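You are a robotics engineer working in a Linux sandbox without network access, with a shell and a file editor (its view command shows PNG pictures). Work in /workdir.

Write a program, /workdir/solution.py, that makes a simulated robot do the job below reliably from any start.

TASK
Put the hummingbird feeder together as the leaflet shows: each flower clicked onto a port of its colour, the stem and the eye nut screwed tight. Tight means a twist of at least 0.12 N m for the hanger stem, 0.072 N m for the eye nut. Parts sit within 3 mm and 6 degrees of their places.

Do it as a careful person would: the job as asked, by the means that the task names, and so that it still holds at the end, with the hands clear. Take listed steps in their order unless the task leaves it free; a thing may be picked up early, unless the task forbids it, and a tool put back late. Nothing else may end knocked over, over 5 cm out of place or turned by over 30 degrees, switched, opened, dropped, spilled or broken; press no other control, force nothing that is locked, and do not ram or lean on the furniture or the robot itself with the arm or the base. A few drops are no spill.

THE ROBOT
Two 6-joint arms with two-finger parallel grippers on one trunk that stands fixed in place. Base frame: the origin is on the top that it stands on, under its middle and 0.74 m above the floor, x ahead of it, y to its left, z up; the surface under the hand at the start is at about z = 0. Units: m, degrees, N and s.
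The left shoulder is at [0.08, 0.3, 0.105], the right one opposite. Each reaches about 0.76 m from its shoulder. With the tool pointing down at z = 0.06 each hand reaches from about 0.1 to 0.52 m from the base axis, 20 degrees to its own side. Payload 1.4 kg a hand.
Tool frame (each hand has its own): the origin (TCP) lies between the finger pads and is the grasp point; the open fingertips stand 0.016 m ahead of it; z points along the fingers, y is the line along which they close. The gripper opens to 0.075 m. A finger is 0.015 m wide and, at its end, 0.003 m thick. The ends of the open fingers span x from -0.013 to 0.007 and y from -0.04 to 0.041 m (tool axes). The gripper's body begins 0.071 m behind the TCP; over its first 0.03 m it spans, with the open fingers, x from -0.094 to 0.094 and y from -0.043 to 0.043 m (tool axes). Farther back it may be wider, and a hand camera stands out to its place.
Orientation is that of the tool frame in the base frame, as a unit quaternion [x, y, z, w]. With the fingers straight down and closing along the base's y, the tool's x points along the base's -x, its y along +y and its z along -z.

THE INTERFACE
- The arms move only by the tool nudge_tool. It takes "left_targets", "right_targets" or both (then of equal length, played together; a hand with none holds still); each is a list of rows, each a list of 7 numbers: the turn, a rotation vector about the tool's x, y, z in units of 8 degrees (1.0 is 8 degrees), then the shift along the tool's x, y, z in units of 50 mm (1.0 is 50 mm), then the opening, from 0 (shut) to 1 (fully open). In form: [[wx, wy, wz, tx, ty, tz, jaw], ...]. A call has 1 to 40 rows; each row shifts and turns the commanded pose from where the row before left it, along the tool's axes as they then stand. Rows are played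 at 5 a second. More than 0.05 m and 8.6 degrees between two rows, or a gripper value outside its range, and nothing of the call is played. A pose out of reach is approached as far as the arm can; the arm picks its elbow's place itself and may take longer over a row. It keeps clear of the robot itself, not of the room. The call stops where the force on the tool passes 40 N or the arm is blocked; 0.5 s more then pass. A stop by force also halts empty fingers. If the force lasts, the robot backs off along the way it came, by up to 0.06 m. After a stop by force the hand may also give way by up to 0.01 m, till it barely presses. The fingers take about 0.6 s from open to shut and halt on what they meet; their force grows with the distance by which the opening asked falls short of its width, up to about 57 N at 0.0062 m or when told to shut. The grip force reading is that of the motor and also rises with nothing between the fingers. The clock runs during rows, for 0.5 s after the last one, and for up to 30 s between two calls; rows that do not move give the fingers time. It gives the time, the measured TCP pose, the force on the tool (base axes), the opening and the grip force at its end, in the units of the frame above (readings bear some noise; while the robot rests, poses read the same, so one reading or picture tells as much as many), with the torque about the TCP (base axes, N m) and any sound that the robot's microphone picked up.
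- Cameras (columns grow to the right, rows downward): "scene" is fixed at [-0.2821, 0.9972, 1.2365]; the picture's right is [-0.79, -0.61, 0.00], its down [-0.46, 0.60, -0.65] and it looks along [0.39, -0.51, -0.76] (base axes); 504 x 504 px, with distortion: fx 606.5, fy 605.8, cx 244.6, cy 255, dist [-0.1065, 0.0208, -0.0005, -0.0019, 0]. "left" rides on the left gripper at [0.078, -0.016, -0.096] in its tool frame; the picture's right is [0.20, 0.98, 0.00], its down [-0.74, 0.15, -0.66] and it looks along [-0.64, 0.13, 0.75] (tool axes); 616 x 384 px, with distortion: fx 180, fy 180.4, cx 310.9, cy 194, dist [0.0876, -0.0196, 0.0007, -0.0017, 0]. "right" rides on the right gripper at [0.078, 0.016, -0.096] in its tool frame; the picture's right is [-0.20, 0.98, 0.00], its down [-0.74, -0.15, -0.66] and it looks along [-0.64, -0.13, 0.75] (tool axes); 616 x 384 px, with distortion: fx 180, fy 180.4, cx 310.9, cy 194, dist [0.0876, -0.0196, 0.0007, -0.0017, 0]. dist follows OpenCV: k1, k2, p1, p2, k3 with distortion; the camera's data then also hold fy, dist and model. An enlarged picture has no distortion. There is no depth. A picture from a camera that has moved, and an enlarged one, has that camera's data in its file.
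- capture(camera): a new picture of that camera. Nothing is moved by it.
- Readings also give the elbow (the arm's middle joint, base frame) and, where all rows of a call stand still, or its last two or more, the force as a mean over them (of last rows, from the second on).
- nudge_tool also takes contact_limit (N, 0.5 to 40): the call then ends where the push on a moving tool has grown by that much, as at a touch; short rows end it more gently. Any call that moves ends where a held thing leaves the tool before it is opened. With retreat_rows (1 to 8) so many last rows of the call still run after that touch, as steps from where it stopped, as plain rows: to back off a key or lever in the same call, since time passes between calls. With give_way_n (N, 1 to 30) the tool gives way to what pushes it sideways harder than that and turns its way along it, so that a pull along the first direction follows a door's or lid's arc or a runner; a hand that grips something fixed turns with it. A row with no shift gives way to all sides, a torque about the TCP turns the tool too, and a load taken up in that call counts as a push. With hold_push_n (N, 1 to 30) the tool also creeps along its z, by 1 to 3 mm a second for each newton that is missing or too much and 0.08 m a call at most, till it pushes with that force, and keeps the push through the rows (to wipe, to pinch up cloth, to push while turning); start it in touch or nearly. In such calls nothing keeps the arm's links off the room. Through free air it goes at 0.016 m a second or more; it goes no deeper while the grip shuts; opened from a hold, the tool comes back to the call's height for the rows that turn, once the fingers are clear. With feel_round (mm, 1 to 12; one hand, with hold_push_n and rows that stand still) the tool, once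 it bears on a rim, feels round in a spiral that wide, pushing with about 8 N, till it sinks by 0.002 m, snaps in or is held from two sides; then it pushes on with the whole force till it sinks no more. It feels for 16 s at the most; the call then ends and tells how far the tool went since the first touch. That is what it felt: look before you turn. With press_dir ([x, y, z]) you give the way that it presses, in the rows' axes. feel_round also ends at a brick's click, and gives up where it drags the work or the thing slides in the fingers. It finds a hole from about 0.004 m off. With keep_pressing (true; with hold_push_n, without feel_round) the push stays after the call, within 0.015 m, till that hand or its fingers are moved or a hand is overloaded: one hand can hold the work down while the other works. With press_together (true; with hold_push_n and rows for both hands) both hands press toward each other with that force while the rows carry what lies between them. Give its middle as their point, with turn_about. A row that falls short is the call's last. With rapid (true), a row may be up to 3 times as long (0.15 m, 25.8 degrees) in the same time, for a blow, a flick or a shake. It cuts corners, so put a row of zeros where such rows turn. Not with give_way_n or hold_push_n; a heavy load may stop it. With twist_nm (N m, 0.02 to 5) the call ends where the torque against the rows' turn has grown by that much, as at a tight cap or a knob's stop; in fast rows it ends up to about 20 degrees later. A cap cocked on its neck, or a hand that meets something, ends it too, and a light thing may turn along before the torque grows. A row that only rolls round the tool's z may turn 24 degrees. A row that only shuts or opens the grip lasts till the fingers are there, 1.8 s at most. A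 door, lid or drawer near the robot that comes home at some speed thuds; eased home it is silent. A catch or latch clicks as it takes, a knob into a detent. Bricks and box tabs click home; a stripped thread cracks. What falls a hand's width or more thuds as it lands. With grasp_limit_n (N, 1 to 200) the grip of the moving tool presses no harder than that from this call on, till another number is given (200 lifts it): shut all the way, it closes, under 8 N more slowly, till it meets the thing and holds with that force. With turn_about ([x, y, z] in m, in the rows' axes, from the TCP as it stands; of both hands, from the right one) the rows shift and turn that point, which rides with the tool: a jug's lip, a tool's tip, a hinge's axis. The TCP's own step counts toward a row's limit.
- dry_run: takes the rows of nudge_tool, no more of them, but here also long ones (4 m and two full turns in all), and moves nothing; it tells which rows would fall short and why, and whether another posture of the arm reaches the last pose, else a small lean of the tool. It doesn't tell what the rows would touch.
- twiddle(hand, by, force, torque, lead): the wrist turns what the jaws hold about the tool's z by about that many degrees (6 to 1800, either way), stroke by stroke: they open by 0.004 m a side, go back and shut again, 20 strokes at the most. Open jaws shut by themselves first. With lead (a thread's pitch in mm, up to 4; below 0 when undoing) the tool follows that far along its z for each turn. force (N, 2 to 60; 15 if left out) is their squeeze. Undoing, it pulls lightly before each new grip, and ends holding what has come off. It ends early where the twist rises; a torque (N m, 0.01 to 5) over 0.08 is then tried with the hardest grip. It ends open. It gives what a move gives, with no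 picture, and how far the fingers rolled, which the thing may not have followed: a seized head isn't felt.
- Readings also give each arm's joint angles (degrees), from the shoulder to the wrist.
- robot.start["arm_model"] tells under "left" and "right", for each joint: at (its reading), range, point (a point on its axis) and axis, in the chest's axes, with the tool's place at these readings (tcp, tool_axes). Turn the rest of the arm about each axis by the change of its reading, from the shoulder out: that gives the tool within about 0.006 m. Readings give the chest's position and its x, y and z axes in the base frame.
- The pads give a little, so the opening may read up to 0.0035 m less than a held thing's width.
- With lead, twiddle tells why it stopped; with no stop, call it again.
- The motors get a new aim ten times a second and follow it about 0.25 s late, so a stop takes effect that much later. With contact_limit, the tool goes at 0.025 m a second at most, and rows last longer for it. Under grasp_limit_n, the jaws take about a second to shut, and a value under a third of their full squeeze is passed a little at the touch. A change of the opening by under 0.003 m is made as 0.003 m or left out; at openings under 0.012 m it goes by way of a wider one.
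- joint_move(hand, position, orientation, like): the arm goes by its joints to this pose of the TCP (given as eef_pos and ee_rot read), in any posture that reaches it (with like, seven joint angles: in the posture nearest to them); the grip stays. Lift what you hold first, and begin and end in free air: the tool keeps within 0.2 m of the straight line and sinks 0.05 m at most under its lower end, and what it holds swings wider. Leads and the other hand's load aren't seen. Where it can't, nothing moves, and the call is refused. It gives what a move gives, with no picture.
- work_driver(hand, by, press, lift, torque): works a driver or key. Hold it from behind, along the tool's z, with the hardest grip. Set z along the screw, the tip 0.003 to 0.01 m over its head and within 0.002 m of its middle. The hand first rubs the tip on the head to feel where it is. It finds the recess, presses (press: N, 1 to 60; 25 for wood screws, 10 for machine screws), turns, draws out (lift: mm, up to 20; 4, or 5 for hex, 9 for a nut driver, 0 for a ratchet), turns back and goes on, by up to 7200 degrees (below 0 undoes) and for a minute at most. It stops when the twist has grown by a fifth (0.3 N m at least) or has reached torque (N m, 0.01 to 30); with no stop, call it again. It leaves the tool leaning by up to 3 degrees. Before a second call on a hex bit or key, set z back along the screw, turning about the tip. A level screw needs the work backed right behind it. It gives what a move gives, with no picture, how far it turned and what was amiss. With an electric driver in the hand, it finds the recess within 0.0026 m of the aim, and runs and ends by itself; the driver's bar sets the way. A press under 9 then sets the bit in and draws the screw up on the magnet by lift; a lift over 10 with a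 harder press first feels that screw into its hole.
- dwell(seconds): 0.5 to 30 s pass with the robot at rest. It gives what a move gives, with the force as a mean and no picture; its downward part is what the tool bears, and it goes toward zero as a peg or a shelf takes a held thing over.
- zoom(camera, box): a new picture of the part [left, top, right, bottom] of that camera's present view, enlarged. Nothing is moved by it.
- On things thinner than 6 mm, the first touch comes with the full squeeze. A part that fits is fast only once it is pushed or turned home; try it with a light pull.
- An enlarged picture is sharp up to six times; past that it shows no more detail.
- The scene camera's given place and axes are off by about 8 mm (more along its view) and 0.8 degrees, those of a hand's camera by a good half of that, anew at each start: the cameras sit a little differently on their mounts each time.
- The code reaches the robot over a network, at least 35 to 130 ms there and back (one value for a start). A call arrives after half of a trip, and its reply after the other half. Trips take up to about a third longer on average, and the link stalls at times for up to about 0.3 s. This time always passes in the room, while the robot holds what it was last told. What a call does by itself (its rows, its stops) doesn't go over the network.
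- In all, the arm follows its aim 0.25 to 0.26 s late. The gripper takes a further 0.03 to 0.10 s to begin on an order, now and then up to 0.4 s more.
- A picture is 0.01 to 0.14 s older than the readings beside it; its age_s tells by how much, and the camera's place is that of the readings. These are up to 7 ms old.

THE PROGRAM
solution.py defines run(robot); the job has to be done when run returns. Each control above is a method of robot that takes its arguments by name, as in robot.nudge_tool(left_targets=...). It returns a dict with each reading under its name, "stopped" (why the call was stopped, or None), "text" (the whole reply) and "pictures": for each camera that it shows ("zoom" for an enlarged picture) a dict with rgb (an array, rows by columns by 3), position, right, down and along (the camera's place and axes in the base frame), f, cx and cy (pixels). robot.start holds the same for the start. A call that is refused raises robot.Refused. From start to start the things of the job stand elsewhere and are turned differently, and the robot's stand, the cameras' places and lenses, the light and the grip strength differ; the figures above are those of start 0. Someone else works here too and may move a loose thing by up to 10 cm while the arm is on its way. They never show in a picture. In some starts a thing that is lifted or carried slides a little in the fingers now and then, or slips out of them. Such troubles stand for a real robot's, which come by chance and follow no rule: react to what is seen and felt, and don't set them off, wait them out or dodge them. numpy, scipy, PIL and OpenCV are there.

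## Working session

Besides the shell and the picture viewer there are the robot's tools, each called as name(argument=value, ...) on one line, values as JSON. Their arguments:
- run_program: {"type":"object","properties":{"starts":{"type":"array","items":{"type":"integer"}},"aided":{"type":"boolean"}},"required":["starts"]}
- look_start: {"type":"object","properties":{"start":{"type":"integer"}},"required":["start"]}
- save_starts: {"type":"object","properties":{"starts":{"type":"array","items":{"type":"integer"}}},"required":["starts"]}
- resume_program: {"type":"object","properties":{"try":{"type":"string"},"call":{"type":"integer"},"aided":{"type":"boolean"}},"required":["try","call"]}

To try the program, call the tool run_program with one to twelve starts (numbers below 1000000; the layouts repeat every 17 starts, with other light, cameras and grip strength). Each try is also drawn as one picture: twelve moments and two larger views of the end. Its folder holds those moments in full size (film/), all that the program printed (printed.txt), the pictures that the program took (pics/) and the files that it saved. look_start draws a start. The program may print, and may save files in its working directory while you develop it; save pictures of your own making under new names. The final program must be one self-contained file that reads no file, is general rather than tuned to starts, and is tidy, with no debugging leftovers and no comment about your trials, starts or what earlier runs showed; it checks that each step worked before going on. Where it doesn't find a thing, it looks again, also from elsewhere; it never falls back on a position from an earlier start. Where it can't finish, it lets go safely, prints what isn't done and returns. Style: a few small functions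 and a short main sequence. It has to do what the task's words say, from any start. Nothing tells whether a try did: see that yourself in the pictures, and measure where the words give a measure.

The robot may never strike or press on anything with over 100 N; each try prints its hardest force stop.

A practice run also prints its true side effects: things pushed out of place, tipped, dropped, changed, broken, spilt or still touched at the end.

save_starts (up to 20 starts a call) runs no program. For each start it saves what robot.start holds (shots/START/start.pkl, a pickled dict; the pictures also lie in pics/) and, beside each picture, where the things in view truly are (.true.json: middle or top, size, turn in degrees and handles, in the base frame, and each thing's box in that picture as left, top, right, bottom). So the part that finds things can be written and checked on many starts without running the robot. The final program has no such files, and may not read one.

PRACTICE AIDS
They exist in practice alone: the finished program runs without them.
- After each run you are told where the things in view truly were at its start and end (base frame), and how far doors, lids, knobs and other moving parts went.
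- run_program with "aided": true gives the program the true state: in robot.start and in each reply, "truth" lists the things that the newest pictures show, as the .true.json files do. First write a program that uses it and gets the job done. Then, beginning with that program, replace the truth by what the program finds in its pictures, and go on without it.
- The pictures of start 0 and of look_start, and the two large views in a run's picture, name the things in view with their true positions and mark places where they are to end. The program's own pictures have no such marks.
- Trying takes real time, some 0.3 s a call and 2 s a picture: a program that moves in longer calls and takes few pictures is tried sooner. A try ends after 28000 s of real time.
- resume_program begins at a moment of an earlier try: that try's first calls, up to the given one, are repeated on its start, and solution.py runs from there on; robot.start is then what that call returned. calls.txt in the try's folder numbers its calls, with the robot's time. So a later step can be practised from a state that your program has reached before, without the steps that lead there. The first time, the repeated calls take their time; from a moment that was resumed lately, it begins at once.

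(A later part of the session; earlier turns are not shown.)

```bash
cd /workdir/dev; cat ../runs/014_start12/printed.txt | cut -c1-150 | sed -n '14,30p'
```

```text
[91 133s] held 0.78 width 26.0 [ 4.   0.1 16.8] axis [2.4 2.3]
[92 133s] cover 0.94 [246.4  -1.9  42.9] [0.1 0.1 0.2] fl-seat [-1.5 -2.  16.7] [-2.4  2.4 -0. ]
[93 134s] slide err [ 0.6 -1.2  1.4] [-0.   0.1 -0.2] F [3.8, 4.3, 0.9]
[94 134s] held 0.76 width 26.0 [ 2.5 -0.3 18.7] axis [-0.7 -0.4]
[95 134s] cover 0.97 [248.1  -1.1  43.8] [0.1 0.1 0.2] fl-seat [-0.5 -0.7 10.8] [ 0.4 -0.7 -0. ]
[96 136s] slide err [ 0.5 -0.5 -0.8] [-0.2  0.2  0. ] F [-4.1, -4.1, -1.1]
[96 136s] CHECKPOINT fl_over
[97 138s] slide err [-0.1  1.8  6.7] [ 0.2 -0.2  0.1] F [4.4, 4.2, 11.5]
[97 138s] down fl-seat [-0.   1.9  8.7] [ 0.2 -0.2  0.1] None
[98 138s] held 0.69 width 26.0 [ 2.4 -0.3 18.7] axis [-0.7 -0.3]
[100 139s] 4 fl-seat [-1.3 -0.1  7.5] [ 0.3  0.1 -0.4] [1.7, 2.03, 12.32]
[101 140s] 8 fl-seat [-0.7 -1.   4.5] [ 0.1 -0.  -0.1] [0.25, -0.14, 12.64]
[102 141s] 12 fl-seat [-1.3 -1.1  1.7] [-0.4  0.2  0. ] [-0.39, -1.07, 15.82]
[103 142s] 16 fl-seat [-0.9 -1.   1.9] [-0.1 -0.1  0. ] [1.85, 2.24, 15.57]
[104 144s] 20 fl-seat [-0.6 -1.1  0.7] [-0.6  0.3 -0.1] [-1.52, -2.98, 19.95]
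[105 145s]   ~ nudge_tool None heard: snap
[105 145s] 26 fl-seat [-0.1 -1.9 -0.5] [ 0.1 -0.  -0.4] [0.46, 1.66, 23.41]
```

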